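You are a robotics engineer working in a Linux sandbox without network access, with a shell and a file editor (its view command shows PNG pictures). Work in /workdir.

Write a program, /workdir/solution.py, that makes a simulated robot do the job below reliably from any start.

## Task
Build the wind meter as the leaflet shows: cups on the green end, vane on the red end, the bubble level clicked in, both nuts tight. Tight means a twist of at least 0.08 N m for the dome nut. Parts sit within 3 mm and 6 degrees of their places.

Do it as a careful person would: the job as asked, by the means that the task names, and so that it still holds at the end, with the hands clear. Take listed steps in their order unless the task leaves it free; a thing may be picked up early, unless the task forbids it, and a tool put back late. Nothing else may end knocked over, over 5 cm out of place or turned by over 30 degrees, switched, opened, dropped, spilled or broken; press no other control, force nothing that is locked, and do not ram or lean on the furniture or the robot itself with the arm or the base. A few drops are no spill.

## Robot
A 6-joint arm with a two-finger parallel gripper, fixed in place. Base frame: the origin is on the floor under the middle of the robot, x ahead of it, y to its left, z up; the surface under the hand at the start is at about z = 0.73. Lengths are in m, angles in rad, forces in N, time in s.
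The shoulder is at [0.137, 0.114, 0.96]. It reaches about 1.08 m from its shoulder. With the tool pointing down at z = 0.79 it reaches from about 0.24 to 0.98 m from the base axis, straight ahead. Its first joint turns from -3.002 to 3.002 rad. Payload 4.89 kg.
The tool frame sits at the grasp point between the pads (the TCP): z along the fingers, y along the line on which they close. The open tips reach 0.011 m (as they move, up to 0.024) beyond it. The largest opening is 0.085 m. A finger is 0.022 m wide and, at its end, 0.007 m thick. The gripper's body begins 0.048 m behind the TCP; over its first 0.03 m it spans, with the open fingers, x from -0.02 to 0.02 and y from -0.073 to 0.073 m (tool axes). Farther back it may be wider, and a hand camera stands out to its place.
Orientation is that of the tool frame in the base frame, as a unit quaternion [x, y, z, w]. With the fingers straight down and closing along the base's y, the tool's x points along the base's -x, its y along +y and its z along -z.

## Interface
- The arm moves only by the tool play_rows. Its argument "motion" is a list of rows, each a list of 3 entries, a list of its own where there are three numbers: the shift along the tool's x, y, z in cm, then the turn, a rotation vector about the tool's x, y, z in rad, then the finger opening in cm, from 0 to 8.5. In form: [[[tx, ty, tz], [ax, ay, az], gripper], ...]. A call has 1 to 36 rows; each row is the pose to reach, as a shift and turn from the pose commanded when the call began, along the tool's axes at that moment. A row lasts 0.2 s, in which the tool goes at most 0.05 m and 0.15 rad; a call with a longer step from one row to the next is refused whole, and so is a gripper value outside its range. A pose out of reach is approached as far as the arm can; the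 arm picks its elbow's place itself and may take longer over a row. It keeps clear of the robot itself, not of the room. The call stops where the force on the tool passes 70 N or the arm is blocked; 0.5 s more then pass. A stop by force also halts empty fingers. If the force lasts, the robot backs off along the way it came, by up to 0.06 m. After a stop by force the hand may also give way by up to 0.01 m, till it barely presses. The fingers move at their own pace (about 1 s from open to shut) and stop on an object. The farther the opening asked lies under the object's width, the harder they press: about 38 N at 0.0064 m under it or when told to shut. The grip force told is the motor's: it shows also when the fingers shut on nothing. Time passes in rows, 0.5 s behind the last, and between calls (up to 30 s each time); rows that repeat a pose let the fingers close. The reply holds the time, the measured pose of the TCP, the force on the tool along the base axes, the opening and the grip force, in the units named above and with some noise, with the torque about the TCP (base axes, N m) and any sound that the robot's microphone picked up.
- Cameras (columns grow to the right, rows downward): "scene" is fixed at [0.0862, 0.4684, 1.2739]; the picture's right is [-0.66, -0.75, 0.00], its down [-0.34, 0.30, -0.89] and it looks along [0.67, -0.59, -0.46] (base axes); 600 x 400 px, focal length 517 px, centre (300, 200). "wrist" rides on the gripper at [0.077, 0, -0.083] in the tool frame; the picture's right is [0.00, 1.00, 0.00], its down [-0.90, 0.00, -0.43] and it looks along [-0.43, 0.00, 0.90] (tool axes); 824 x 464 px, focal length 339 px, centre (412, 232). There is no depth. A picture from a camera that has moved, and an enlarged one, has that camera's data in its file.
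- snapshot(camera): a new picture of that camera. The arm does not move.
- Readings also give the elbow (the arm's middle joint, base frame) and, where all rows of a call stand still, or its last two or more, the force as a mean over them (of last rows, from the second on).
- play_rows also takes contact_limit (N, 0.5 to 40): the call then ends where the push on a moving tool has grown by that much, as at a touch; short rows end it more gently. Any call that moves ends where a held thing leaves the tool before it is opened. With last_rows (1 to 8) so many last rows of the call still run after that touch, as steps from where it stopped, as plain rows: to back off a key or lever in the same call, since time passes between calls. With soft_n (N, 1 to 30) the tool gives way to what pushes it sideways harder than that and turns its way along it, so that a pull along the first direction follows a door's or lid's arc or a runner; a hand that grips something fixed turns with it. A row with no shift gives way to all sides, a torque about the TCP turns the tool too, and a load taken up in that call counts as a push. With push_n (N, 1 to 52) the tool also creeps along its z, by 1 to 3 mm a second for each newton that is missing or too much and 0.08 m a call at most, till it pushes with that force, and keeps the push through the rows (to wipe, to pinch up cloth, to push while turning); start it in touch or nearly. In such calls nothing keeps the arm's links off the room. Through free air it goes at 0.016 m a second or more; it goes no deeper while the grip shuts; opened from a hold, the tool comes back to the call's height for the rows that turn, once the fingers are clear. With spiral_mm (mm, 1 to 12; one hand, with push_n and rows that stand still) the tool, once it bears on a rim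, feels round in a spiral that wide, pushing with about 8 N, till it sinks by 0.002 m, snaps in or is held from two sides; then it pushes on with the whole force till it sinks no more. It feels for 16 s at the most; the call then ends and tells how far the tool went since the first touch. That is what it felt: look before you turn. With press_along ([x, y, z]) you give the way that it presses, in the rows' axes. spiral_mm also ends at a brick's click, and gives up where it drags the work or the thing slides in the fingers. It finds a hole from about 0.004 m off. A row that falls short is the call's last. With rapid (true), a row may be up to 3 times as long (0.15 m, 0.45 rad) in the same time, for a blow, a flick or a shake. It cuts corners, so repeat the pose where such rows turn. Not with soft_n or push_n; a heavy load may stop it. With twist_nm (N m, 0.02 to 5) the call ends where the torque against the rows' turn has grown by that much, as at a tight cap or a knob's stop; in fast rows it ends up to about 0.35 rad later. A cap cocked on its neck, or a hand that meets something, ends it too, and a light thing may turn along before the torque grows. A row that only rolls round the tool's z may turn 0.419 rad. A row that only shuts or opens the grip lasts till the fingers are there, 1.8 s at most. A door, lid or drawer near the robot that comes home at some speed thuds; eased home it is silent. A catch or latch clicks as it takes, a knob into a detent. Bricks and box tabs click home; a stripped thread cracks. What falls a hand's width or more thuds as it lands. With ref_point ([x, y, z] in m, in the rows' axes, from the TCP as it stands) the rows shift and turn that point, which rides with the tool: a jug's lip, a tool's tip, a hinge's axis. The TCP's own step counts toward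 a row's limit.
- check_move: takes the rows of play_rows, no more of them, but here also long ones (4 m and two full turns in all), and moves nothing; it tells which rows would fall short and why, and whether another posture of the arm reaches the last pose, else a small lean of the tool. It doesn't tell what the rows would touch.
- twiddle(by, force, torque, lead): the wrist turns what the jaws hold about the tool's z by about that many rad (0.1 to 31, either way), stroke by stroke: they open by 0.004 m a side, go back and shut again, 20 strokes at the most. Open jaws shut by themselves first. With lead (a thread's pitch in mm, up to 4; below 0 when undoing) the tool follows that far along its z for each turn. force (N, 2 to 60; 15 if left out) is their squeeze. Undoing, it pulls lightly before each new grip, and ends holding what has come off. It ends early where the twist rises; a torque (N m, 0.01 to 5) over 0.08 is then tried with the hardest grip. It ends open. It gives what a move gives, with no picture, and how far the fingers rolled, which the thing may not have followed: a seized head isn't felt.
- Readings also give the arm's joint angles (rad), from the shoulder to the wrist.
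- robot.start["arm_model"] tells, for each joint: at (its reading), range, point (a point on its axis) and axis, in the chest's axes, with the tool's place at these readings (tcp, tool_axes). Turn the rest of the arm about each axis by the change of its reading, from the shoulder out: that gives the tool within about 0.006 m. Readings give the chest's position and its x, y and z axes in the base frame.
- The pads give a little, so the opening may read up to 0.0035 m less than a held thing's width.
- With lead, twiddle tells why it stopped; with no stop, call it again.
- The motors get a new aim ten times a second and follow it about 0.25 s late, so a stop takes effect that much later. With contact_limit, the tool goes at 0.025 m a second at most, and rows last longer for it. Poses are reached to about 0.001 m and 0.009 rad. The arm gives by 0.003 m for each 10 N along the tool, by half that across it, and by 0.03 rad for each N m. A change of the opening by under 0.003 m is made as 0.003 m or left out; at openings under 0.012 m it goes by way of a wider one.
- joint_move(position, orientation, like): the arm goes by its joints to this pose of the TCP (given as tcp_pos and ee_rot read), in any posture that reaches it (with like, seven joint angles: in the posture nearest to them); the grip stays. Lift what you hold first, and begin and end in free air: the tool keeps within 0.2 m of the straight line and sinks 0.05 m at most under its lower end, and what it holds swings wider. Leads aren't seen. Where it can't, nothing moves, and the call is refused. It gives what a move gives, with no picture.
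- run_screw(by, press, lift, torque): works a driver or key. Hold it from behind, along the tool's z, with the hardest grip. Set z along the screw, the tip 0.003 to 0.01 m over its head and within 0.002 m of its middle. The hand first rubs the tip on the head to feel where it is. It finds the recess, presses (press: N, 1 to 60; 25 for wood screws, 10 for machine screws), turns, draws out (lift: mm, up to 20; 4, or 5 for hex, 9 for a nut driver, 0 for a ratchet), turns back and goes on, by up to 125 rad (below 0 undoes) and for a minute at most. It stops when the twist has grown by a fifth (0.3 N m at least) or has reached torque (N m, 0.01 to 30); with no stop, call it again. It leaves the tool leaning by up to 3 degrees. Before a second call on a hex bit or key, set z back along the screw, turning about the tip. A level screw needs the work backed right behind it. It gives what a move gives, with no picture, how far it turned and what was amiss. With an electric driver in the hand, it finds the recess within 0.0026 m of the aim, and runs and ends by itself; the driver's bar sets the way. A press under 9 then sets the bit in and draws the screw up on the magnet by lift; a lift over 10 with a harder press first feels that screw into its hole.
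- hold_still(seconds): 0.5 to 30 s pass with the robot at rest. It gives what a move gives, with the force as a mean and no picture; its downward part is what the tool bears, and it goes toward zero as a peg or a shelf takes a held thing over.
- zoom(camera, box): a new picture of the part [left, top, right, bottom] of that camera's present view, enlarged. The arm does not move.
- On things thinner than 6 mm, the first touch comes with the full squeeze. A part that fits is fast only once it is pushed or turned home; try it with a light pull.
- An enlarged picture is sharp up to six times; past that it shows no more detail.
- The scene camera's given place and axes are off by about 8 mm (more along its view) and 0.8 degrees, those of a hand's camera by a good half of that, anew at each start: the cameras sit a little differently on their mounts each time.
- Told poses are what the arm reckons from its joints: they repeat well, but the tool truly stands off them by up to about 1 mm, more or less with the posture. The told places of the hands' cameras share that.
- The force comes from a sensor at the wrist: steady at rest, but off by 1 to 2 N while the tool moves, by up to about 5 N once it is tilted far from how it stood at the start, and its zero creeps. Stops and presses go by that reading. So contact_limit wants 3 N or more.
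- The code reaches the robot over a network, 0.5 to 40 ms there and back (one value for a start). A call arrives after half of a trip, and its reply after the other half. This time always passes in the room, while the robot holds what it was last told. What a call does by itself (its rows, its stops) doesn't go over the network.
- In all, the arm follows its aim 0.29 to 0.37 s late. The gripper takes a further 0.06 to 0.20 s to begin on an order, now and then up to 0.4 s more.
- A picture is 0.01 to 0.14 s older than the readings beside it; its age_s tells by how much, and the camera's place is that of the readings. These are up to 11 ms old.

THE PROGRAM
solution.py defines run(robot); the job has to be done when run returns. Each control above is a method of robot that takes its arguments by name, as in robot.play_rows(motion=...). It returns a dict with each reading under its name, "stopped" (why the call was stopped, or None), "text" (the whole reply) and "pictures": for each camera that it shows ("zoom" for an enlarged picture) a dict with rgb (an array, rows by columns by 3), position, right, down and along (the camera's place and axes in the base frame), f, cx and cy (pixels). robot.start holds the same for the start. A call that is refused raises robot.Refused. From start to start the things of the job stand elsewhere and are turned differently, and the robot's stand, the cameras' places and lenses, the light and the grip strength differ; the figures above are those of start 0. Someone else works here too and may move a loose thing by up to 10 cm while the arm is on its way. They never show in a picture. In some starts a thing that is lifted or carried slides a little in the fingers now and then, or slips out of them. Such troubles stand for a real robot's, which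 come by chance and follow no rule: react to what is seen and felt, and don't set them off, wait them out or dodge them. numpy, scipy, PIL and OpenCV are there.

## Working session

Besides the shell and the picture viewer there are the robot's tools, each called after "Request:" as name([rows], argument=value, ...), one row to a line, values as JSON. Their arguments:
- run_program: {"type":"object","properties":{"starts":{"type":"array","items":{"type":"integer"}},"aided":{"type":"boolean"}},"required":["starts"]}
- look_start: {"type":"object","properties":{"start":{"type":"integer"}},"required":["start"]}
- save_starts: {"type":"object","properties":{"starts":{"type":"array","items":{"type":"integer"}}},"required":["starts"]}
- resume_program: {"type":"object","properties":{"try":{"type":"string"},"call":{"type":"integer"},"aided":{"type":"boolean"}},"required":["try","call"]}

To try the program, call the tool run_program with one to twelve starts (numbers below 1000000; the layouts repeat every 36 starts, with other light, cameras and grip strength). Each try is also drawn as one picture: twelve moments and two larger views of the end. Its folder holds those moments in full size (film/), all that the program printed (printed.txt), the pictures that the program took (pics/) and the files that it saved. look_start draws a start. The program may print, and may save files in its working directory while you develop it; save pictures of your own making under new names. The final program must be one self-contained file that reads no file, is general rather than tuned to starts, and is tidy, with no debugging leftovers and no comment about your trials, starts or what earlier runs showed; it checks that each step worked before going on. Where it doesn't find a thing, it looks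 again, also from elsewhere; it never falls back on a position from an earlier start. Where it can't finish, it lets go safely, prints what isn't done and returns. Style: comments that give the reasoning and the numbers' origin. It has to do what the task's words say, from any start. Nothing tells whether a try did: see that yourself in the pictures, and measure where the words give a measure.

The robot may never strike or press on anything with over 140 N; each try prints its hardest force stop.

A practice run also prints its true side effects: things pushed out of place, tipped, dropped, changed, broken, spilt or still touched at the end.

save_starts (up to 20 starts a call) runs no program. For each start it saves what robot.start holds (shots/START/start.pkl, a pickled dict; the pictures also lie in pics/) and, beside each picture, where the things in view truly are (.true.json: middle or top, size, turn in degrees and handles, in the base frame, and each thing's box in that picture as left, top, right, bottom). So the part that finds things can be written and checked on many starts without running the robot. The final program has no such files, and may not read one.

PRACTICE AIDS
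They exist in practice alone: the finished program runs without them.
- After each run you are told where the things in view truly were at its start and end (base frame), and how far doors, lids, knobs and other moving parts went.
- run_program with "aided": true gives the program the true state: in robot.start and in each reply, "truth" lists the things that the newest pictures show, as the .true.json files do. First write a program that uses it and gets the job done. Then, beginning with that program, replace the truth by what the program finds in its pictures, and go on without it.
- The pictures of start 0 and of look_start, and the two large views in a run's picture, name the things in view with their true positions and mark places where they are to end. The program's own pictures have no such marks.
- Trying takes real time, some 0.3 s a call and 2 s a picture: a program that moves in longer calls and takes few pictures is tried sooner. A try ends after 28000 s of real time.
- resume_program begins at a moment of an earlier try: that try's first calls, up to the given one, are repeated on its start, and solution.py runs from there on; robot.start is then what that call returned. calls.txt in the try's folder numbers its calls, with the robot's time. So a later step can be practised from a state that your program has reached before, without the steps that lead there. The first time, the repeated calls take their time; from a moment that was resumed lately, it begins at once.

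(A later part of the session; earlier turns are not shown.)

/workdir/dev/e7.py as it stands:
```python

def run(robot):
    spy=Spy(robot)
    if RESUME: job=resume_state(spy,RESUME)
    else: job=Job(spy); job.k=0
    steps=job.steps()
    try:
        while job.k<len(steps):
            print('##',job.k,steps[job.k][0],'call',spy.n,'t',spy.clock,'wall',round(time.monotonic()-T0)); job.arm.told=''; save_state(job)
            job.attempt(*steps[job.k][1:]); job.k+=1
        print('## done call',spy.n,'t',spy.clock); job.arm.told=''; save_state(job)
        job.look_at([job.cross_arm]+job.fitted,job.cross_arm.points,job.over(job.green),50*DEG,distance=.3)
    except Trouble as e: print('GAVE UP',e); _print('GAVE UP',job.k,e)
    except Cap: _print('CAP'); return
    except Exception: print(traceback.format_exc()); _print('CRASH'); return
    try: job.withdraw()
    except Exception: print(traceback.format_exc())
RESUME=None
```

View /tmp/m.png

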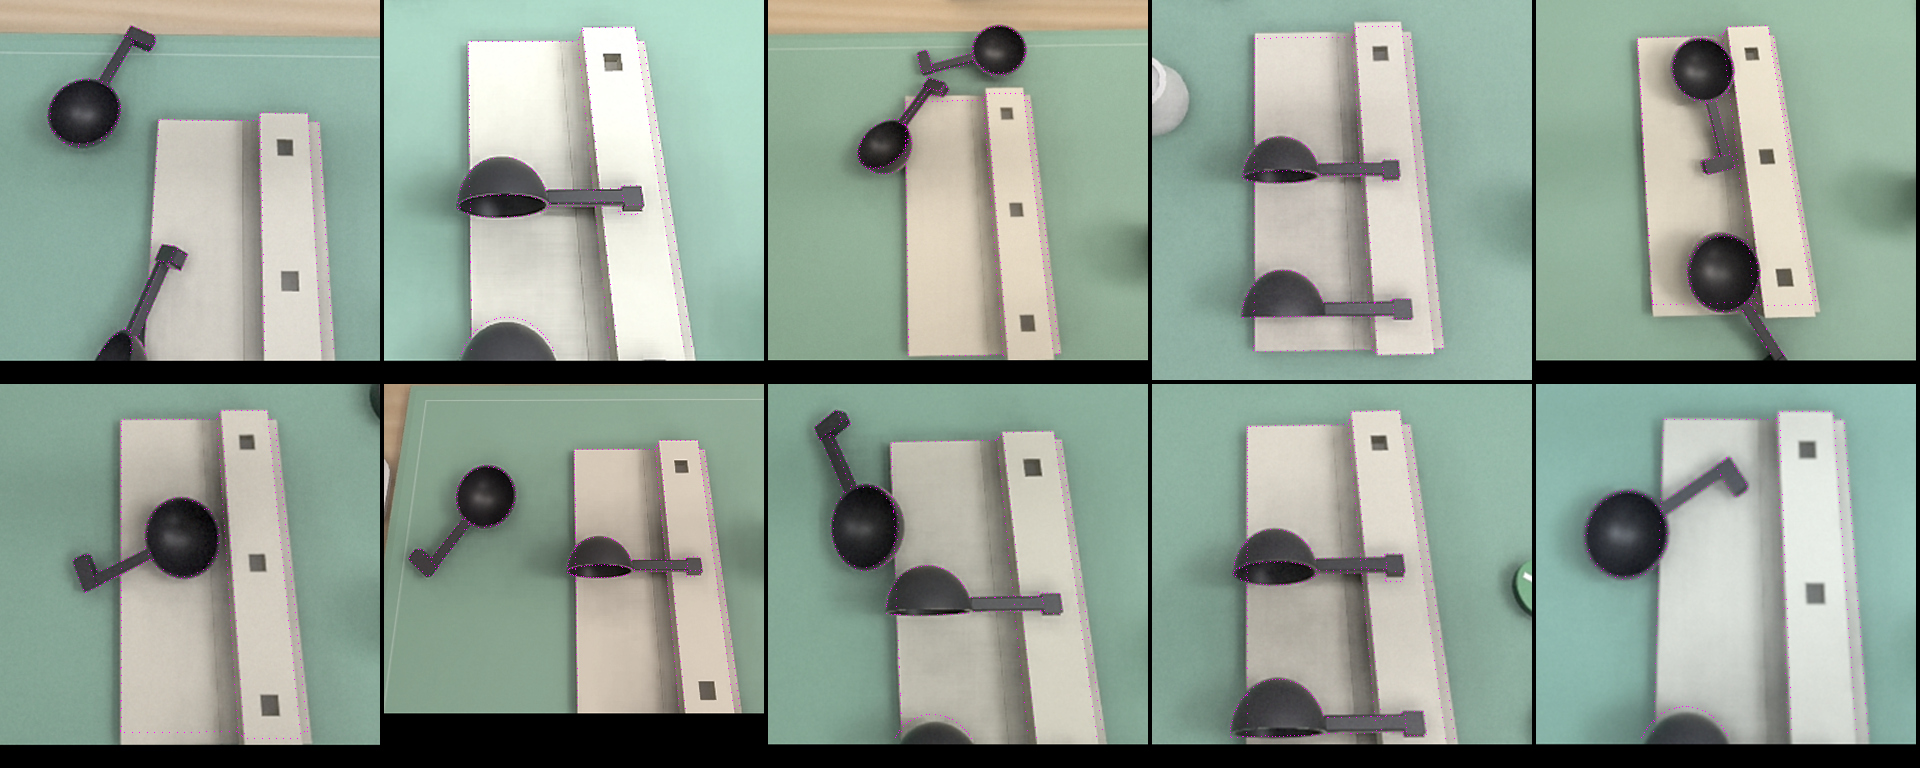

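```bash
cd /workdir/dev; wc -l p*.py d_dev.py e7.py t15.py t16.py; cat p1_geo.py p2_kit.py
```

```text
   234 p1_geo.py
   111 p2_kit.py
   199 p3_see.py
   219 p4_arm.py
   278 p5_find.py
   274 p6_bench.py
   292 p7_hand.py
   528 p8_job.py
    75 d_dev.py
    18 e7.py
    60 t15.py
    20 t16.py
  2308 total
import copy
import itertools

import cv2
import numpy as np
from scipy.optimize import least_squares
from scipy.spatial import cKDTree
from scipy.spatial.transform import Rotation

MM = 0.001
DEG = np.pi / 180
X, Y, Z = np.eye(3)
SAME = np.eye(4)


class Trouble(Exception):
    """A step did not work out; the text says how."""


# ----------------------------------------------------------------------------------------
# Poses (4 x 4 matrices)
# ----------------------------------------------------------------------------------------

def length(v):
    return np.linalg.norm(v, axis=-1)


def unit(v):
    return v / np.maximum(length(v), 1e-12)[..., None]


def wrap(angle, period=2 * np.pi):
    return (angle + period / 2) % period - period / 2


def pose(axes=np.eye(3), origin=(0, 0, 0)):
    result = np.eye(4)
    result[:3, :3], result[:3, 3] = axes, origin
    return result


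def shift(vector):
    return pose(origin=vector)


def turn(vector):
    return pose(cv2.Rodrigues(np.asarray(vector, float))[0])


def raised(place, height):
    return shift(height * Z) @ place


def turn_vector(place):
    return Rotation.from_matrix(place[:3, :3]).as_rotvec()


def inverse(place):
    return pose(place[:3, :3].T, -place[:3, 3] @ place[:3, :3])


def apply(place, points):
    return np.asarray(points) @ place[:3, :3].T + place[:3, 3]


def heading(vector):
    return np.arctan2(vector[1], vector[0])


def level_way(angle):
    return np.array([np.cos(angle), np.sin(angle), 0])


def blend(first, last, share):
    """The pose that share of the way from first to last."""
    result = first @ turn(share * turn_vector(inverse(first) @ last))
    result[:3, 3] = first[:3, 3] + share * (last[:3, 3] - first[:3, 3])
    return result


def pointing_down(yaw, lean=0.0):
    """Fingers down and leaning toward yaw, with the camera on the side they lean away from."""
    return turn(yaw * Z) @ turn(-lean * Y) @ pose(np.diag([-1.0, 1, -1]))


# ----------------------------------------------------------------------------------------
# Shapes
# ----------------------------------------------------------------------------------------

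def along_lines(starts, ends, spacing):
    """Evenly spread points on straight lines, with each line's direction."""
    starts, ends = np.asarray(starts, float), np.asarray(ends, float)
    counts = np.ceil(length(ends - starts) / spacing).astype(int)
    line = np.repeat(np.arange(len(counts)), counts)
    share = np.concatenate([(np.arange(n) + 0.5) / max(n, 1) for n in counts])
    return starts[line] + share[:, None] * (ends - starts)[line], unit(ends - starts)[line]


def along_circle(radius, height, spacing):
    angle = np.linspace(0, 2 * np.pi, max(8, int(2 * np.pi * radius / spacing)), endpoint=False)
    cos, sin = np.cos(angle), np.sin(angle)
    return np.c_[radius * cos, radius * sin, height + 0 * cos], np.c_[-sin, cos, 0 * cos]


def joined(pairs):
    return tuple(np.concatenate(column) for column in zip(*pairs))


class Solid:
    """An outline (mm, anticlockwise) spun about z or, given a thickness, drawn out along y."""

    GRID = 0.1 * MM

    def __init__(self, outline, thickness=None, place=SAME, rings=(), squares=()):
        self.outline = np.array(outline, float) * MM
        self.half = thickness and thickness * MM / 2
        self.place = place
        sides = unit(np.roll(self.outline, -1, 0) - self.outline)
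        bends = np.arccos(np.clip((sides * np.roll(sides, 1, 0)).sum(1), -1, 1))
        self.corners = self.outline[bends > 25 * DEG]
        # A sharp corner shows all round, as do the given rings (radius, height), which are
        # printed on the solid. A blunt one shows only where it forms the silhouette.
        self.rings = [c for c in self.outline[bends > 55 * DEG] if c[0] > 0] + [np.array(r) * MM for r in rings]
        self.blunt = [(self.outline[k], sides[[k - 1, k]]) for k in np.flatnonzero((bends > 25 * DEG) & (bends <= 55 * DEG))]
        self.squares = squares      # the mouths of sockets
        # The inside is kept as a bitmap, pared by 0.2 mm so that no edge hides itself.
        self.low = self.outline.min(0) - 5 * self.GRID
        cells = np.round((self.outline - self.low) / self.GRID).astype(np.int32)
        if not self.half:
            cells[self.outline[:, 0] == 0, 0] = 0
        bitmap = cv2.fillPoly(np.zeros(cells.max(0)[::-1] + 6, np.uint8), [cells], 1)
        self.bitmap = cv2.erode(bitmap, np.ones((5, 5))) > 0

    def holds(self, points):
        x, y, z = np.moveaxis(apply(inverse(self.place), points), -1, 0)
        across = x if self.half else np.hypot(x, y)
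        rows, columns = self.bitmap.shape
        inside = self.bitmap[np.clip((z - self.low[1]) / self.GRID + 0.5, 0, rows - 1).astype(int),
                             np.clip((across - self.low[0]) / self.GRID + 0.5, 0, columns - 1).astype(int)]
        return inside & (np.abs(y) < self.half - 0.2 * MM) if self.half else inside

    def edges(self, eye, spacing):
        """Points and directions of all lines that may show in a picture taken from eye."""
        flat, way = along_lines(self.outline, np.roll(self.outline, -1, 0), spacing)
        if self.half:
            found = [(np.insert(flat, 1, y, 1), np.insert(way, 1, 0, 1)) for y in (-self.half, self.half)]
            found.append(along_lines(*(np.insert(self.corners, 1, y, 1) for y in (-self.half, self.half)), spacing))
        else:
            found = [along_circle(*ring, spacing) for ring in self.rings]
            found += [along_lines(s, np.roll(s, -1, 0), spacing) for s in self.squares]
            eye = apply(inverse(self.place), eye)
            found += self.horizons(eye, flat, way)
            for (radius, height), sides in self.blunt:
                points, ways = along_circle(radius, height, spacing)
                facing = [(np.cross(ways, Z) * up - Z * out) * (eye - points) for out, up in sides]
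                keep = facing[0].sum(1) * facing[1].sum(1) < 0
                found.append((points[keep], ways[keep]))
        points, ways = joined(found)
        return apply(self.place, points), ways @ self.place[:3, :3].T

    @staticmethod
    def horizons(eye, flat, way):
        """Where the line of sight grazes the spun surface, left and right."""
        (radius, height), (outward, upward) = flat.T, (way[:, 1], -way[:, 0])
        cos = radius - upward * (eye[2] - height) / np.where(outward > 0.01, outward, 1e-9)
        cos /= max(np.hypot(eye[0], eye[1]), 1e-9)
        keep = (np.abs(cos) < 1) & (outward > 0.01)
        found = []
        for side in (-1, 1):
            angle = heading(eye) + side * np.arccos(cos[keep])
            spoke = np.c_[np.cos(angle), np.sin(angle), 0 * angle]
            points = spoke * radius[keep, None] + Z * height[keep, None]
            normals = spoke * outward[keep, None] + Z * upward[keep, None]
            found.append((points, unit(np.cross(normals, eye - points))))
        return found

    def skin(self, spacing):
        """Points all over the surface."""
        flat = np.r_[self.outline, along_lines(self.outline, np.roll(self.outline, -1, 0), spacing)[0]]
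        if self.half:
            cells = np.argwhere(self.bitmap[::round(spacing / self.GRID), ::round(spacing / self.GRID)])
            face = self.low + cells[:, ::-1] * spacing
            layers = np.linspace(-self.half, self.half, int(2 * self.half / spacing) + 2)
            found = [np.insert(flat, 1, y, 1) for y in layers] + [np.insert(face, 1, y, 1) for y in layers[[0, -1]]]
        else:
            found = [along_circle(*ring, spacing)[0] for ring in flat]
        points = apply(self.place, np.concatenate(found))
        return points[np.unique(np.round(points * 2 / spacing), axis=0, return_index=True)[1]]


class Shape:
    """A rigid thing made of solids."""

    def __init__(self, name, *solids, spacing=3 * MM):
        self.name, self.solids = name, solids
        self.skin = np.concatenate([solid.skin(spacing) for solid in solids])
        self.low, self.high = self.skin.min(0), self.skin.max(0)
        self.middle = (self.low + self.high) / 2
        self.size = length(self.high - self.low)

    def holds(self, points):
        return np.any([solid.holds(points) for solid in self.solids], 0)

    def edges(self, eye, spacing):
        """The edges that the shape does not hide from eye itself."""
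        points, ways = joined([solid.edges(eye, spacing) for solid in self.solids])
        steps = np.r_[0, np.geomspace(0.3 * MM, 8 * MM, 14), np.arange(9 * MM, min(self.size, 0.1), 1.2 * MM)]
        hidden = self.holds(points[:, None] + steps[:, None] * unit(eye - points)[:, None]).any(1)
        return points[~hidden], ways[~hidden]


def assembled(name, members):
    """One shape made of several, each with its place."""
    solids = []
    for shape, place in members:
        for solid in map(copy.copy, shape.solids):
            solid.place = place @ solid.place
            solids.append(solid)
    return Shape(name, *solids)


def block(x_from, x_to, z_from, z_to, thickness, place=SAME):
    return Solid([(x_from, z_from), (x_to, z_from), (x_to, z_to), (x_from, z_to)], thickness, place)


def drum(radius, z_from, z_to, place=SAME):
    return Solid([(0, z_from), (radius, z_from), (radius, z_to), (0, z_to)], place=place)


def arc(radius, z_middle, from_degrees, to_degrees):
    angles = np.linspace(from_degrees, to_degrees, 31) * DEG
    return list(zip(np.round(radius * np.cos(angles), 6), z_middle + radius * np.sin(angles)))


# ----------------------------------------------------------------------------------------
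# The kit. Sizes are in mm, measured in enlarged pictures of the hand camera. A round part
# has its origin in the middle of its underside. A part with a peg has it where peg and stem
# cross, with x along the stem and the peg down.
# ----------------------------------------------------------------------------------------

BORE = 3.3                  # radius of every bore; the shafts have 3.0
SOCKET_RADIUS = 13.4 * MM   # from a hub's axis to the middle of a socket
HUB_FACE = 16 * MM          # the face with the sockets
HUB_HEIGHT = 22 * MM
STEM_HALF = 3 * MM          # stems are 6 mm square and rest on the hub's face
PEG_DEPTH = 11 * MM         # how far a peg goes into its socket
BOWL = np.array([56, 3, 0]) * MM   # middle of a cup's rim
HALF_SPAN = 115 * MM        # from the middle of the cross arm to a shaft
BEAM_TOP = 50 * MM
THREAD_PITCH = 1 * MM       # M6


def sensor(name):
    return Shape(name, Solid([(BORE, 0), (13.5, 0), (13.5, 8.5), (BORE, 8.5)], rings=[(13.5, 6.9)]))


def housing(name, top):
    return Shape(name, Solid([(15, 0), (19, 0), (19, 13), (13.5, 21), (13.5, top - 0.8), (12.7, top),
                              (10.3, top), (9.8, top - 0.6), (9.8, top - 3), (BORE, top - 3),
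                              (BORE, 12), (15, 12)], rings=[(10.1, top)]))


def hub(name, sockets):
    """Each socket is given by its direction in degrees and its width."""
    mouths = [apply(turn(angle * DEG * Z) @ shift([SOCKET_RADIUS, 0, HUB_FACE]),
                    np.array([(-1, -1, 0), (1, -1, 0), (1, 1, 0), (-1, 1, 0)]) * (8.6, width, 0) * MM / 2)
              for angle, width in sockets]
    return Shape(name, Solid([(BORE, 0), (21, 0), (21, 15.4), (20.4, 16), (7.5, 16), (7.5, 22), (BORE, 22)],
                             rings=[(20.7, 15.7)], squares=mouths))


def peg(width):
    return Solid([(-2.8, -14.4), (2.8, -14.4), (4, -13.2), (4, 3), (-4, 3), (-4, -13.2)], width)


def shaft(top, place=SAME):
    return Solid([(0, top - 25), (3, top - 25), (3, top - 2), (2, top), (0, top)], place=place)


LEVEL = Shape("bubble level", Solid([(0, 0), (9.9, 0), (9.9, 11.3), (9.2, 12), (0, 12)],
                                    rings=[(3.95, 12), (3.55, 12), (2.3, 12)]))
SPEED_SENSOR = sensor("speed sensor")
DIRECTION_SENSOR = sensor("direction sensor")
TALL_HOUSING = housing("tall housing", 50)
SHORT_HOUSING = housing("short housing", 28)
SEAL_RINGS = [(7.9, 6), (5.05, 6)]
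BEARING = Shape("ball bearing", Solid([(BORE, 0), (9.4, 0), (9.4, 5.6), (8.9, 6), (BORE, 6)], rings=SEAL_RINGS))
CUP_HUB = hub("cup hub", [(0, 8.6), (120, 8.6), (240, 8.6)])
VANE_HUB = hub("vane hub", [(0, 6.6), (180, 11.6)])
NUT = Shape("dome nut", Solid([(3, 0), (12, 0), (12, 10.7)] + arc(13.2, 4.8, 29, 90) + [(0, 12), (3, 12)]))
CUP = Shape("wind cup", peg(8), block(4, 37, -2.8, 2.8, 5.6),
            Solid(arc(20, 0, -90, 0) + arc(18.7, 0, 0, -90), place=shift(BOWL) @ turn(-90 * DEG * X)))
TAIL = Shape("vane tail", peg(11), block(4, 50, -3, 3, 6),
             Solid([(35, -3), (60, -11.3), (98, -11.3), (100, -10.3), (100.7, -8.5), (104.3, 46.5), (103.5, 49),
                    (101, 50.3), (83.5, 50.3), (81.5, 49.5), (35, 3)], 2))
POINTER = Shape("vane pointer", peg(6), block(4, 26, -3, 3, 6),
                Solid([(0, 26), (4.5, 26), (7, 29.3), (7, 42), (4.5, 51.5), (1.5, 57.7), (0, 57.7)],
                      place=turn(90 * DEG * Y)))

# The cross arm has its origin under the middle of its foot and x toward the red end.
GREEN, RED = shift(-HALF_SPAN * X), shift(HALF_SPAN * X)
SEAT = Solid([(10.5, 50), (12.3, 50), (12.3, 53.8), (10.5, 53.8)])
CROSS_ARM = Shape("cross arm", drum(50, 0, 13), drum(13, 13, 36.5), block(-115, 115, 36.5, 50, 28), SEAT,
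                  drum(19.1, 33.5, 50.4, GREEN), drum(3, 50.4, 110.6, GREEN), shaft(135.6, GREEN),
                  drum(19.1, 33.5, 50.4, RED), drum(3, 50.4, 88.6, RED), shaft(113.6, RED))
SHAFT_TIP = Shape("shaft", shaft(0))
LEVEL_SEAT = Shape("seat of the level", SEAT)

# What holds the parts at the start. A rack has its origin on the mat under a socket of its
# rail, with x the way the stems point.
BEARING_STAND = Shape("bearing stand", drum(14.5, 0, 3.5), drum(5.5, 3.5, 11))
CUP_RACK = Shape("cup rack", block(-21, 70, 0, 5, 156), block(-13, 13, 5, 23, 156))
VANE_RACK = Shape("vane rack", block(-21, 78, 0, 5, 110), block(-13, 13, 5, 23, 110))
# An A3 board that leans back by 28 degrees; taking it as steeper errs on the safe side.
LEAFLET = Shape("leaflet", block(0, 3, 0, 305, 425, turn(25 * DEG * Y)), spacing=8 * MM)
MAT_TOP, TABLE_TOP = 0.738, 0.730
MAT_HALF = np.array([0.18, 0.41])


# ----------------------------------------------------------------------------------------
# The hand, as boxes in the tool frame
# ----------------------------------------------------------------------------------------

PAD_HALF = 11 * MM


def tip_reach(opening):
    """How far the tips stand beyond the TCP. They swing on 57 mm links, from 24 mm to 11 mm."""
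    return 11 * MM + 57 * MM * (np.sqrt(1 - (opening / 2 / (57 * MM) - 0.103) ** 2) - 0.767)


def hand_boxes(opening):
    """Lower and upper corners: pad, pad holder, knuckle and links of each finger, then the rest."""
    side, tip = opening / 2 / MM, tip_reach(opening) / MM
    finger = [((-11, side, tip - 38), (11, side + 7, tip)),
              ((-8, side + 7, tip - 38), (8, side + 14, tip - 3)),
              ((-14, side, tip - 58), (14, side + 32, tip - 36)),
              ((-20, min(side, 12 + side / 3), -48), (20, min(side + 48, 73), tip - 50))]
    mirrored = [((a[0], -b[1], a[2]), (b[0], -a[1], b[2])) for a, b in finger]
    rest = [((-20, -73, -95), (20, 73, -48)), ((-40, -42, -190), (40, 42, -92)),
            ((-56, -20, -128), (-30, 20, -78)), ((38, -16, -128), (100, 16, -80)),
            ((-65, -65, -305), (65, 65, -180))]
    return np.array(finger + mirrored + rest).transpose(1, 0, 2) * MM
```

```bash
cd /workdir/dev; cat p3_see.py p4_arm.py
```

```text
# ----------------------------------------------------------------------------------------
# Pictures, and fitting shapes to their edges
# ----------------------------------------------------------------------------------------

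FAINT = 5.0     # a step in shade of this size counts as half an edge; the grain stays under it


def told_camera(picture):
    axes = np.array([picture["right"], picture["down"], picture["along"]]).T
    return pose(Rotation.from_matrix(axes).as_matrix(), picture["position"])


class View:
    """A picture with the camera's pose and, for the hand camera, the hand's."""

    def __init__(self, picture, correction=SAME, hand=None, opening=0.0):
        self.rgb = np.asarray(picture["rgb"])
        self.told = told_camera(picture)
        self.camera = self.told @ correction
        self.hand, self.opening = hand, opening
        self.covers = []    # things that may hide a piece of what is looked at
        self.focal = picture["f"]
        self.centre = np.array([picture["cx"], picture["cy"]]) - 0.5
        self.size = np.array(self.rgb.shape[1::-1])
        # The square root spreads the dark shades, where the black parts have their edges.
        self.shades = cv2.GaussianBlur(16 * np.sqrt(self.rgb.astype(np.float32) + 6), (0, 0), 0.8)

    @property
    def eye(self):
        return self.camera[:3, 3]

    def project(self, points):
        local = apply(inverse(self.camera), points)
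        return self.centre + self.focal * local[..., :2] / np.maximum(local[..., 2:], 1e-3)

    def on_plane(self, pixels, height):
        slopes = (np.asarray(pixels, float) - self.centre) / self.focal
        rays = np.concatenate([slopes, np.ones_like(slopes[..., :1])], -1) @ self.camera[:3, :3].T
        return self.eye + rays * (height - self.eye[2]) / np.minimum(rays[..., 2:], -1e-6)

    def pixel_size(self, point):
        return length(point - self.eye) / self.focal

    def shows(self, points):
        """Which points lie in the frame and not behind the hand or a cover."""
        pixels = self.project(points)
        shown = ((pixels > 4) & (pixels < self.size - 5)).all(-1)
        if self.hand is not None:
            low, high = hand_boxes(self.opening)[:, :9]
            eye, ends = apply(inverse(self.hand), self.eye), apply(inverse(self.hand), points)
            ray = (ends - eye)[..., None, :] + 1e-9
            first, second = (low - 0.5 * MM - eye) / ray, (high + 0.5 * MM - eye) / ray
            enters, leaves = np.minimum(first, second).max(-1), np.maximum(first, second).min(-1)
            shown &= ~((enters < leaves) & (enters < 1) & (leaves > 0)).any(-1)
        for thing in self.covers:
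            line = points[..., None, :] + np.arange(4)[:, None] * 5 * MM * unit(self.eye - points)[..., None, :]
            shown &= ~thing.shape.holds(apply(inverse(thing.place), line)).any(-1)
        return shown

    def outline(self, shape, place, most=500):
        """The edges of a shape that this view shows, in the shape's frame."""
        spacing = max(5 * self.pixel_size(place[:3, 3]), shape.size / 120)
        points, ways = shape.edges(apply(inverse(place), self.eye), spacing)
        keep = np.flatnonzero(self.shows(apply(place, points)))
        # Lines that run toward the camera crowd together; one point for each spot is enough.
        spots = np.round(self.project(apply(place, points[keep])) * self.pixel_size(place[:3, 3]) / (0.6 * spacing))
        keep = keep[np.sort(np.unique(spots, axis=0, return_index=True)[1])]
        keep = keep[np.linspace(0, len(keep) - 1, min(most, len(keep))).astype(int)]
        return points[keep], ways[keep]

    def steps_across(self, points, ways, reach):
        """Look reach pixels to both sides of each point; gives where the shade steps, and how much."""
        pixels = self.project(points)
        along = unit(self.project(points + 0.1 * MM * ways) - pixels)
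        normal = np.c_[along[:, 1], -along[:, 0]]
        offsets = np.arange(-reach - 2, reach + 3.0)
        grid = (pixels[:, None, None] + offsets[:, None, None] * normal[:, None, None]
                + np.linspace(-3, 3, 5)[:, None] * along[:, None, None])
        shades = cv2.remap(self.shades, grid.reshape(len(points), -1, 2).astype(np.float32), None,
                           cv2.INTER_LINEAR, borderMode=cv2.BORDER_REPLICATE)
        shades = shades.reshape(len(points), len(offsets), 5, 3).mean(2)
        step = length(shades[:, 2:] - shades[:, :-2]) / np.sqrt(3)
        before, here, after = step[:, :-2], step[:, 1:-1], step[:, 2:]
        peak = (here >= before) & (here > after)
        vertex = 0.5 * (before - after) / np.minimum(before - 2 * here + after, -1e-6)
        return pixels, normal, offsets[2:-2] + peak * vertex, peak * here

    def edge_maps(self, shrink):
        """For eight directions, how much each spot of the shrunk picture looks like such an edge."""
        small = cv2.resize(self.shades, None, fx=1 / shrink, fy=1 / shrink, interpolation=cv2.INTER_AREA)
        right, down = (cv2.Sobel(small, cv2.CV_32F, *d) / 4 for d in ((1, 0), (0, 1)))
        steps = np.array([length(down * np.cos(a) - right * np.sin(a)) / np.sqrt(3)
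                          for a in np.arange(8) * np.pi / 8], np.float32)
        steps = np.maximum(steps - np.roll(steps, 4, 0), 0)
        return np.pad(steps / (steps + 3 * FAINT), ((0, 0), (1, 1), (1, 1)))


def rate_places(views, shape, places, grain, like=None):
    """How well the shape's edges lie on edges at each of many places, which are grain apart."""
    like = places[len(places) // 2] if like is None else like
    places = np.asarray(places)
    total = np.zeros(len(places))
    for view in views:
        points, ways = view.outline(shape, like, most=160)
        if len(points) < 8:
            continue
        shrink = max(1.0, grain / view.pixel_size(like[:3, 3]))
        maps = view.edge_maps(shrink)
        for first in range(0, len(places), 2000):
            some = places[first:first + 2000]
            pixels, ahead = (view.project(p @ some[:, :3, :3].transpose(0, 2, 1) + some[:, None, :3, 3])
                             for p in (points, points + 0.1 * MM * ways))
            way = np.arctan2(*np.moveaxis(ahead - pixels, -1, 0)[::-1])
            cell = np.clip((pixels + 0.5) / shrink + 1, 0, np.array(maps.shape[:0:-1]) - 1).astype(int)
            found = maps[np.round(way * 8 / np.pi).astype(int) % 8, cell[..., 1], cell[..., 0]]
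            total[first:first + 2000] += found.mean(1) / len(views)
    return total


def spread(place, *ranges):
    """All places made by moving along (or, with an angle, about) the given axes of a place.

    Each range is (move, axis, reach, step), move being shift or turn.
    """
    places = place[None]
    for move, axis, reach, step in ranges:
        count = round(reach / step)
        moves = np.array([move(axis * step * k) for k in range(-count, count + 1)])
        places = (places[:, None] @ moves[None]).reshape(-1, 4, 4)
    return places


def fit(views, shape, place, slack, reach=1.2 * MM, expected=None):
    """Pull a shape's edges onto the edges in the views; gives its place and the share that met one.

    slack is the spread of the place about the expected one: three shifts and three turns in
    the shape's frame. Each edge point is drawn to all steps of shade near it, the nearer and
    stronger the more, and "near" narrows from round to round.
    """
    expected = place if expected is None else expected
    stiffness = np.diag(1 / np.square(slack))
    met = 0.0
    for near in (reach, reach / 2.5, reach / 5):
        seen = []
        for view in views:
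            points, ways = view.outline(shape, place)
            if len(points) >= 8:
                pixel = view.pixel_size(place[:3, 3])
                pixels = int(np.clip(near / pixel, 3, 30))
                seen.append((view, points, pixel, pixels)
                            + view.steps_across(apply(place, points), ways @ place[:3, :3].T, pixels))
        if not seen:
            return place, 0.0
        for narrowing in np.geomspace(2, 5, 5):
            away = inverse(expected) @ place
            matrix, pull, shares = stiffness.copy(), -stiffness @ np.r_[away[:3, 3], turn_vector(away)], []
            for view, points, pixel, pixels, start, normal, offset, step in seen:
                world = apply(place, points)
                now = view.project(world)
                miss = offset - ((now - start) * normal).sum(1)[:, None]
                strength = step ** 2 / (step ** 2 + FAINT ** 2)
                draw = strength * np.sqrt(step / FAINT) * np.exp(-0.5 * (miss / max(0.7, pixels / narrowing)) ** 2)
                drawn = draw.sum(1)
                slope = np.stack([((view.project(world + 0.01 * MM * axis) - now) * normal).sum(1)
                                  for axis in place[:3, :3].T], 1) / (0.01 * MM)
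                slope = np.c_[slope, np.cross(points, slope)]
                # Errors of neighbouring points are alike, so a view counts as 30 readings,
                # each good to half a pixel or, where that is finer, to the model's 0.1 mm.
                weight = drawn / (drawn + 0.2) * 30 / len(points) / max(0.5, 0.1 * MM / pixel) ** 2
                matrix += (slope.T * weight) @ slope
                pull += (slope.T * weight) @ ((draw * miss).sum(1) / (drawn + 1e-9))
                shares.append((strength * (np.abs(miss) < max(1.0, 0.25 * MM / pixel))).max(1))
            change = np.linalg.solve(matrix, pull)
            place = place @ shift(change[:3]) @ turn(change[3:])
            met = np.concatenate(shares).mean()
    return place, met


def search(views, shape, place, slack):
    """Like fit, from farther off: scatter places, keep the best and scatter anew round them."""
    dice, pivot = np.random.default_rng(0), shift(shape.middle)
    mean, scatter, best = np.zeros(6), np.diag(np.square(slack)), place
    for grain in np.geomspace(max(slack[:3].max() / 2, 0.5 * MM), 0.5 * MM, 7):
        steps = dice.multivariate_normal(mean, scatter, 2000)
        moves = np.tile(SAME, (len(steps), 1, 1))
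        moves[:, :3, :3], moves[:, :3, 3] = Rotation.from_rotvec(steps[:, 3:]).as_matrix(), steps[:, :3]
        places = place @ pivot @ moves @ inverse(pivot)
        # Where the views leave a choice, the place nearest to the expected one wins.
        rates = rate_places(views, shape, places, grain, best) - 0.002 * np.square(steps / slack).sum(1)
        order = np.argsort(-rates)[:100]
        mean, scatter, best = steps[order].mean(0), 1.3 * np.cov(steps[order].T), places[order[0]]
    return fit(views, shape, best, slack, expected=place)


def slack(shifts, turns):
    """A spread for fit, from mm and degrees."""
    return np.r_[np.broadcast_to(shifts, 3) * MM, np.broadcast_to(turns, 3) * DEG]


# ----------------------------------------------------------------------------------------
# The arm and the hand camera
# ----------------------------------------------------------------------------------------

ROW_SHIFT, ROW_TURN, ROWS = 0.045, 0.13, 36     # a little under the limits of play_rows
STIFFNESS = 2.2 / MM    # with which the tool presses, in N for each m that its aim lies deeper


class Arm:
    """Moves by absolute poses, and works out beforehand which of them the arm reaches."""

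    def __init__(self, robot):
        self.robot = robot
        model = robot.start["arm_model"]
        real = [k for k, axis in enumerate(model["axis"]) if np.any(axis)]
        self.real, self.limits = real, np.array(model["range"])[real]
        base, shoulder, elbow, wrist, bend, _ = np.array(model["point"])[real]
        sideways, outward = np.array(model["axis"])[real][[1, 4]]
        self.base = base + robot.start["chest position"]
        self.upper_arm, self.forearm = (length(v - (v @ sideways) * sideways) for v in (elbow - shoulder, wrist - elbow))
        self.side_step = (bend - base) @ sideways
        self.wrist_step = abs((model["tcp"] - bend) @ outward)
        self.hand_length = (model["tcp"] - bend) @ np.array(model["tool_axes"][2])
        self.offset = np.zeros(3)
        self.told = ""      # the replies since it was last cleared, with the sounds heard
        self.note(robot.start)
        self.aim = self.place.copy()
        self.opening = min(self.width, 85 * MM)
        self.loaded = False     # whether a part is meant to be between the fingers

    def note(self, reply):
        self.place = pose(Rotation.from_quat(reply["ee_rot"]).as_matrix(), reply["tcp_pos"] + self.offset)
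        self.joints = np.array(reply["joint angles"])[self.real]
        self.force = np.array(reply.get("mean force", reply["ft_force"]))
        self.width = reply["grip_width"]
        self.told += reply["text"]
        return reply["stopped"]

    def agree_with(self, hand):
        """The told places of tool and camera differ by up to 1 mm, with the posture.

        Things are measured by the camera, so each picture's word on the hand is taken.
        """
        change = shift(hand[:3, 3] - self.place[:3, 3])
        self.offset, self.place, self.aim = apply(change, self.offset), change @ self.place, change @ self.aim

    @property
    def flipped(self):
        return self.joints[4] < 0

    @property
    def holding(self):
        return self.width > self.opening + 2 * MM

    def solve(self, place, flipped=False):
        """Joint angles for a pose, elbow up, or None if it is out of easy reach."""
        tool_x, _, tool_z, tcp = place[:3].T
        centre = tcp - self.hand_length * tool_z - self.base
        if length(centre[:2]) < 0.28:
            return None
        swing = heading(centre) - np.arcsin(self.side_step / length(centre[:2]))
        out, side = level_way(swing), level_way(swing + np.pi / 2)
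        bend = np.arccos(np.clip(tool_z @ side, -1, 1)) * (-1 if flipped else 1)
        if abs(np.sin(bend)) < 0.35:    # near this stretch the wrist would spin round
            return None
        pitch = np.arctan2(-(tool_z @ out) / np.sin(bend), -tool_z[2] / np.sin(bend))
        link = np.cos(pitch) * out - np.sin(pitch) * Z
        roll = np.arctan2(tool_x @ np.cross(link, tool_z), -tool_x @ link)
        wrist = centre - self.wrist_step * link
        cos = (((wrist @ out) ** 2 + wrist[2] ** 2 - self.upper_arm ** 2 - self.forearm ** 2)
               / (2 * self.upper_arm * self.forearm))
        if not -1 < cos < np.cos(0.22):     # 5 mm short of the stretched arm
            return None
        elbow = np.arccos(cos)
        shoulder = np.arctan2(wrist @ out, wrist[2]) - np.arctan2(self.forearm * np.sin(elbow),
                                                                 self.upper_arm + self.forearm * cos)
        middle = self.limits[3].mean()
        joints = np.array([wrap(swing), shoulder, elbow, middle + wrap(shoulder + elbow - pitch - middle), bend, roll])
        return joints if ((joints > self.limits[:, 0] + 0.15) & (joints < self.limits[:, 1] - 0.15)).all() else None

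    def forward(self, joints):
        """The tool's pose at these joint angles, and points along the wrist and the forearm."""
        swing, shoulder, elbow, wrist_turn, bend, roll = joints
        out, side = level_way(swing), level_way(swing + np.pi / 2)
        upper, fore = (np.sin(angle) * out + np.cos(angle) * Z for angle in (shoulder, shoulder + elbow))
        end = self.base + self.upper_arm * upper + self.forearm * fore
        wrist = end + self.side_step * side
        pitch = shoulder + elbow - wrist_turn
        link = np.cos(pitch) * out - np.sin(pitch) * Z
        tool_z = np.cos(bend) * side + np.sin(bend) * np.cross(side, link)
        tool_x = -np.cos(roll) * link + np.sin(roll) * np.cross(link, tool_z)
        place = pose(np.array([tool_x, np.cross(tool_z, tool_x), tool_z]).T,
                     wrist + self.wrist_step * link + self.hand_length * tool_z)
        return place, np.array([wrist, (wrist + end) / 2, end, end - 0.08 * fore, end - 0.16 * fore])

    def bearing(self, point):
        """The yaw in which the hand leans straight away from the shoulder."""
        away = (point - self.base)[:2]
        return heading(away) - np.arcsin(min(1, self.side_step / length(away)))

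    def move(self, *places, opening=None, step=ROW_SHIFT, rest=0, **options):
        """Go through the places on straight lines. Gives the reason if the robot stopped."""
        if opening is not None:
            self.opening = float(np.clip(opening, 0, 85 * MM))
        path, last = [], self.aim
        for place in places or [self.aim]:
            between = inverse(last) @ place
            count = int(max(length(between[:3, 3]) / step, length(turn_vector(between)) / ROW_TURN) + 0.999)
            path += [blend(last, place, (k + 1) / max(count, 1)) for k in range(max(count, 1))]
            last = place
        path += [last] * rest
        while path:
            # A call ends before its turn nears half a circle, where rotation vectors jump.
            moves = [inverse(self.aim) @ place for place in path[:ROWS]]
            moves = list(itertools.takewhile(lambda m: length(turn_vector(m)) < 2.8, moves))
            rows = [[(100 * m[:3, 3]).tolist(), turn_vector(m).tolist(), 100 * self.opening] for m in moves]
            stopped = self.note(self.robot.play_rows(motion=rows, **options))
            if stopped:
                self.aim = self.place.copy() if "measured one" in stopped else self.nearest([self.aim] + path[:len(rows)])
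                if self.loaded and "left the tool" in stopped:
                    raise Trouble("the part slipped out of the fingers")
                return stopped
            self.aim, path = path[len(rows) - 1], path[len(rows):]
        return None

    def nearest(self, path):
        """The pose on a path that the tool has got to."""
        fine = [blend(a, b, share) for a, b in zip(path, path[1:]) for share in np.linspace(0, 1, 21)]
        miss = [inverse(place) @ self.place for place in fine]
        best = fine[np.argmin([length(m[:3, 3]) + 0.03 * length(turn_vector(m)) for m in miss])].copy()
        way = unit(path[-1][:3, 3] - path[0][:3, 3])
        best[:3, 3] += way * ((self.place[:3, 3] - best[:3, 3]) @ way)
        return best

    def settle(self, place, close=0.75 * MM):
        """In free air: go to a pose, and take up any drift between this aim and the robot's own.

        The arm takes its aim in steps of 0.9 mm and 9 mrad, so a smaller miss tells nothing.
        """
        if not np.array_equal(place, self.aim):
            self.move(place, rest=2)
        for _ in range(2):
            miss = inverse(place) @ self.place
            if length(miss[:3, 3]) < close and length(turn_vector(miss)) < close / (80 * MM):
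                break
            self.aim = blend(self.aim, self.place, 0.6 if length(miss[:3, 3]) < 2 * MM else 1)
            self.move(place, rest=2)

    def grip(self, opening):
        self.move(opening=opening, rest=2)
        return self.width

    def feel(self, way, limit=4.0, step=1 * MM):
        """Go along a way until the push has grown by limit; True at such a touch.

        A stop takes a third of a second, in which 1 mm rows add about 4 N.
        """
        return self.move(shift(way) @ self.aim, step=step, contact_limit=limit) is not None

    def swing(self, place, joints):
        """Change between the two postures of the wrist, which no straight move can."""
        like = np.zeros(7)
        like[self.real] = joints
        stopped = self.note(self.robot.joint_move(position=place[:3, 3].tolist(), like=like.tolist(),
                                                  orientation=Rotation.from_matrix(place[:3, :3]).as_quat().tolist()))
        self.aim = self.place.copy()
        return stopped

    def twiddle(self, angle, torque):
        """Screw on what is between the fingers. Gives how far they rolled, and why they stopped."""
        reply = self.robot.twiddle(by=angle, force=15, torque=torque, lead=THREAD_PITCH / MM)
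        stopped = self.note(reply)
        self.aim, self.opening = self.place.copy(), self.width
        return reply["fingers rolled"], stopped


class Eye:
    """The hand camera. Its true place on the hand is found once, by calibrate."""

    def __init__(self, arm):
        self.arm = arm
        picture = arm.robot.start["pictures"]["wrist"]
        self.mount = inverse(arm.place) @ told_camera(picture)
        self.focal, self.size = picture["f"], np.array(picture["rgb"].shape[1::-1])
        self.correction = SAME

    def zoom(self, box):
        picture = self.arm.robot.zoom(camera="wrist", box=[int(round(edge)) for edge in box])["pictures"]["zoom"]
        hand = told_camera(picture) @ inverse(self.mount)
        self.arm.agree_with(hand)
        return View(picture, self.correction, hand, self.arm.width)

    def look(self, points, border=6 * MM):
        """An enlarged picture that takes in the points; six times is as sharp as it gets."""
        local = apply(inverse(self.arm.place @ self.mount @ self.correction), np.reshape(points, (-1, 3)))
        pixels = self.size / 2 + self.focal * local[:, :2] / np.maximum(local[:, 2:], 0.02)
        low, high = pixels.min(0), pixels.max(0)
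        needed = high - low + 2 * border * self.focal / max(local[:, 2].min(), 0.02)
        half = self.size / 2 * np.clip((needed / self.size).max(), 1 / 6, 1)
        middle = np.clip((low + high) / 2, half, self.size - half)
        return self.zoom(np.r_[middle - half, middle + half])

    def centre_on_tool(self, hands):
        """Take out of the mount that part of the offsets, at these hands, which turns with the tool."""
        matrix = np.vstack([np.c_[hand[:3, :2], np.eye(3)] for hand, _ in hands])
        print("   mount", np.linalg.lstsq(matrix, np.concatenate([offset for _, offset in hands]), rcond=None)[0] / MM)    #DEV
        self.mount[:2, 3] += np.linalg.lstsq(matrix, np.concatenate([offset for _, offset in hands]), rcond=None)[0][:2]

    def stand(self, point, distance, hand, off_axis, aside=0.0):
        """The hand, moved to where the camera sees a point off_axis from the tool's z, toward the fingers."""
        ray = unit(np.array([-np.tan(off_axis), np.tan(aside), 1]))
        return shift(point - apply(hand, self.mount[:3, 3] + distance * ray)) @ hand

    def takes_in(self, hand, points):
        """Whether the points lie between the picture's upper edge and the fingertips."""
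        x, y, z = (apply(inverse(hand), points) - self.mount[:3, 3]).T
        return ((-x > np.tan(-6 * DEG) * z) & (-x < np.tan(30 * DEG) * z) & (np.abs(y) < 0.9 * z)).all()
```

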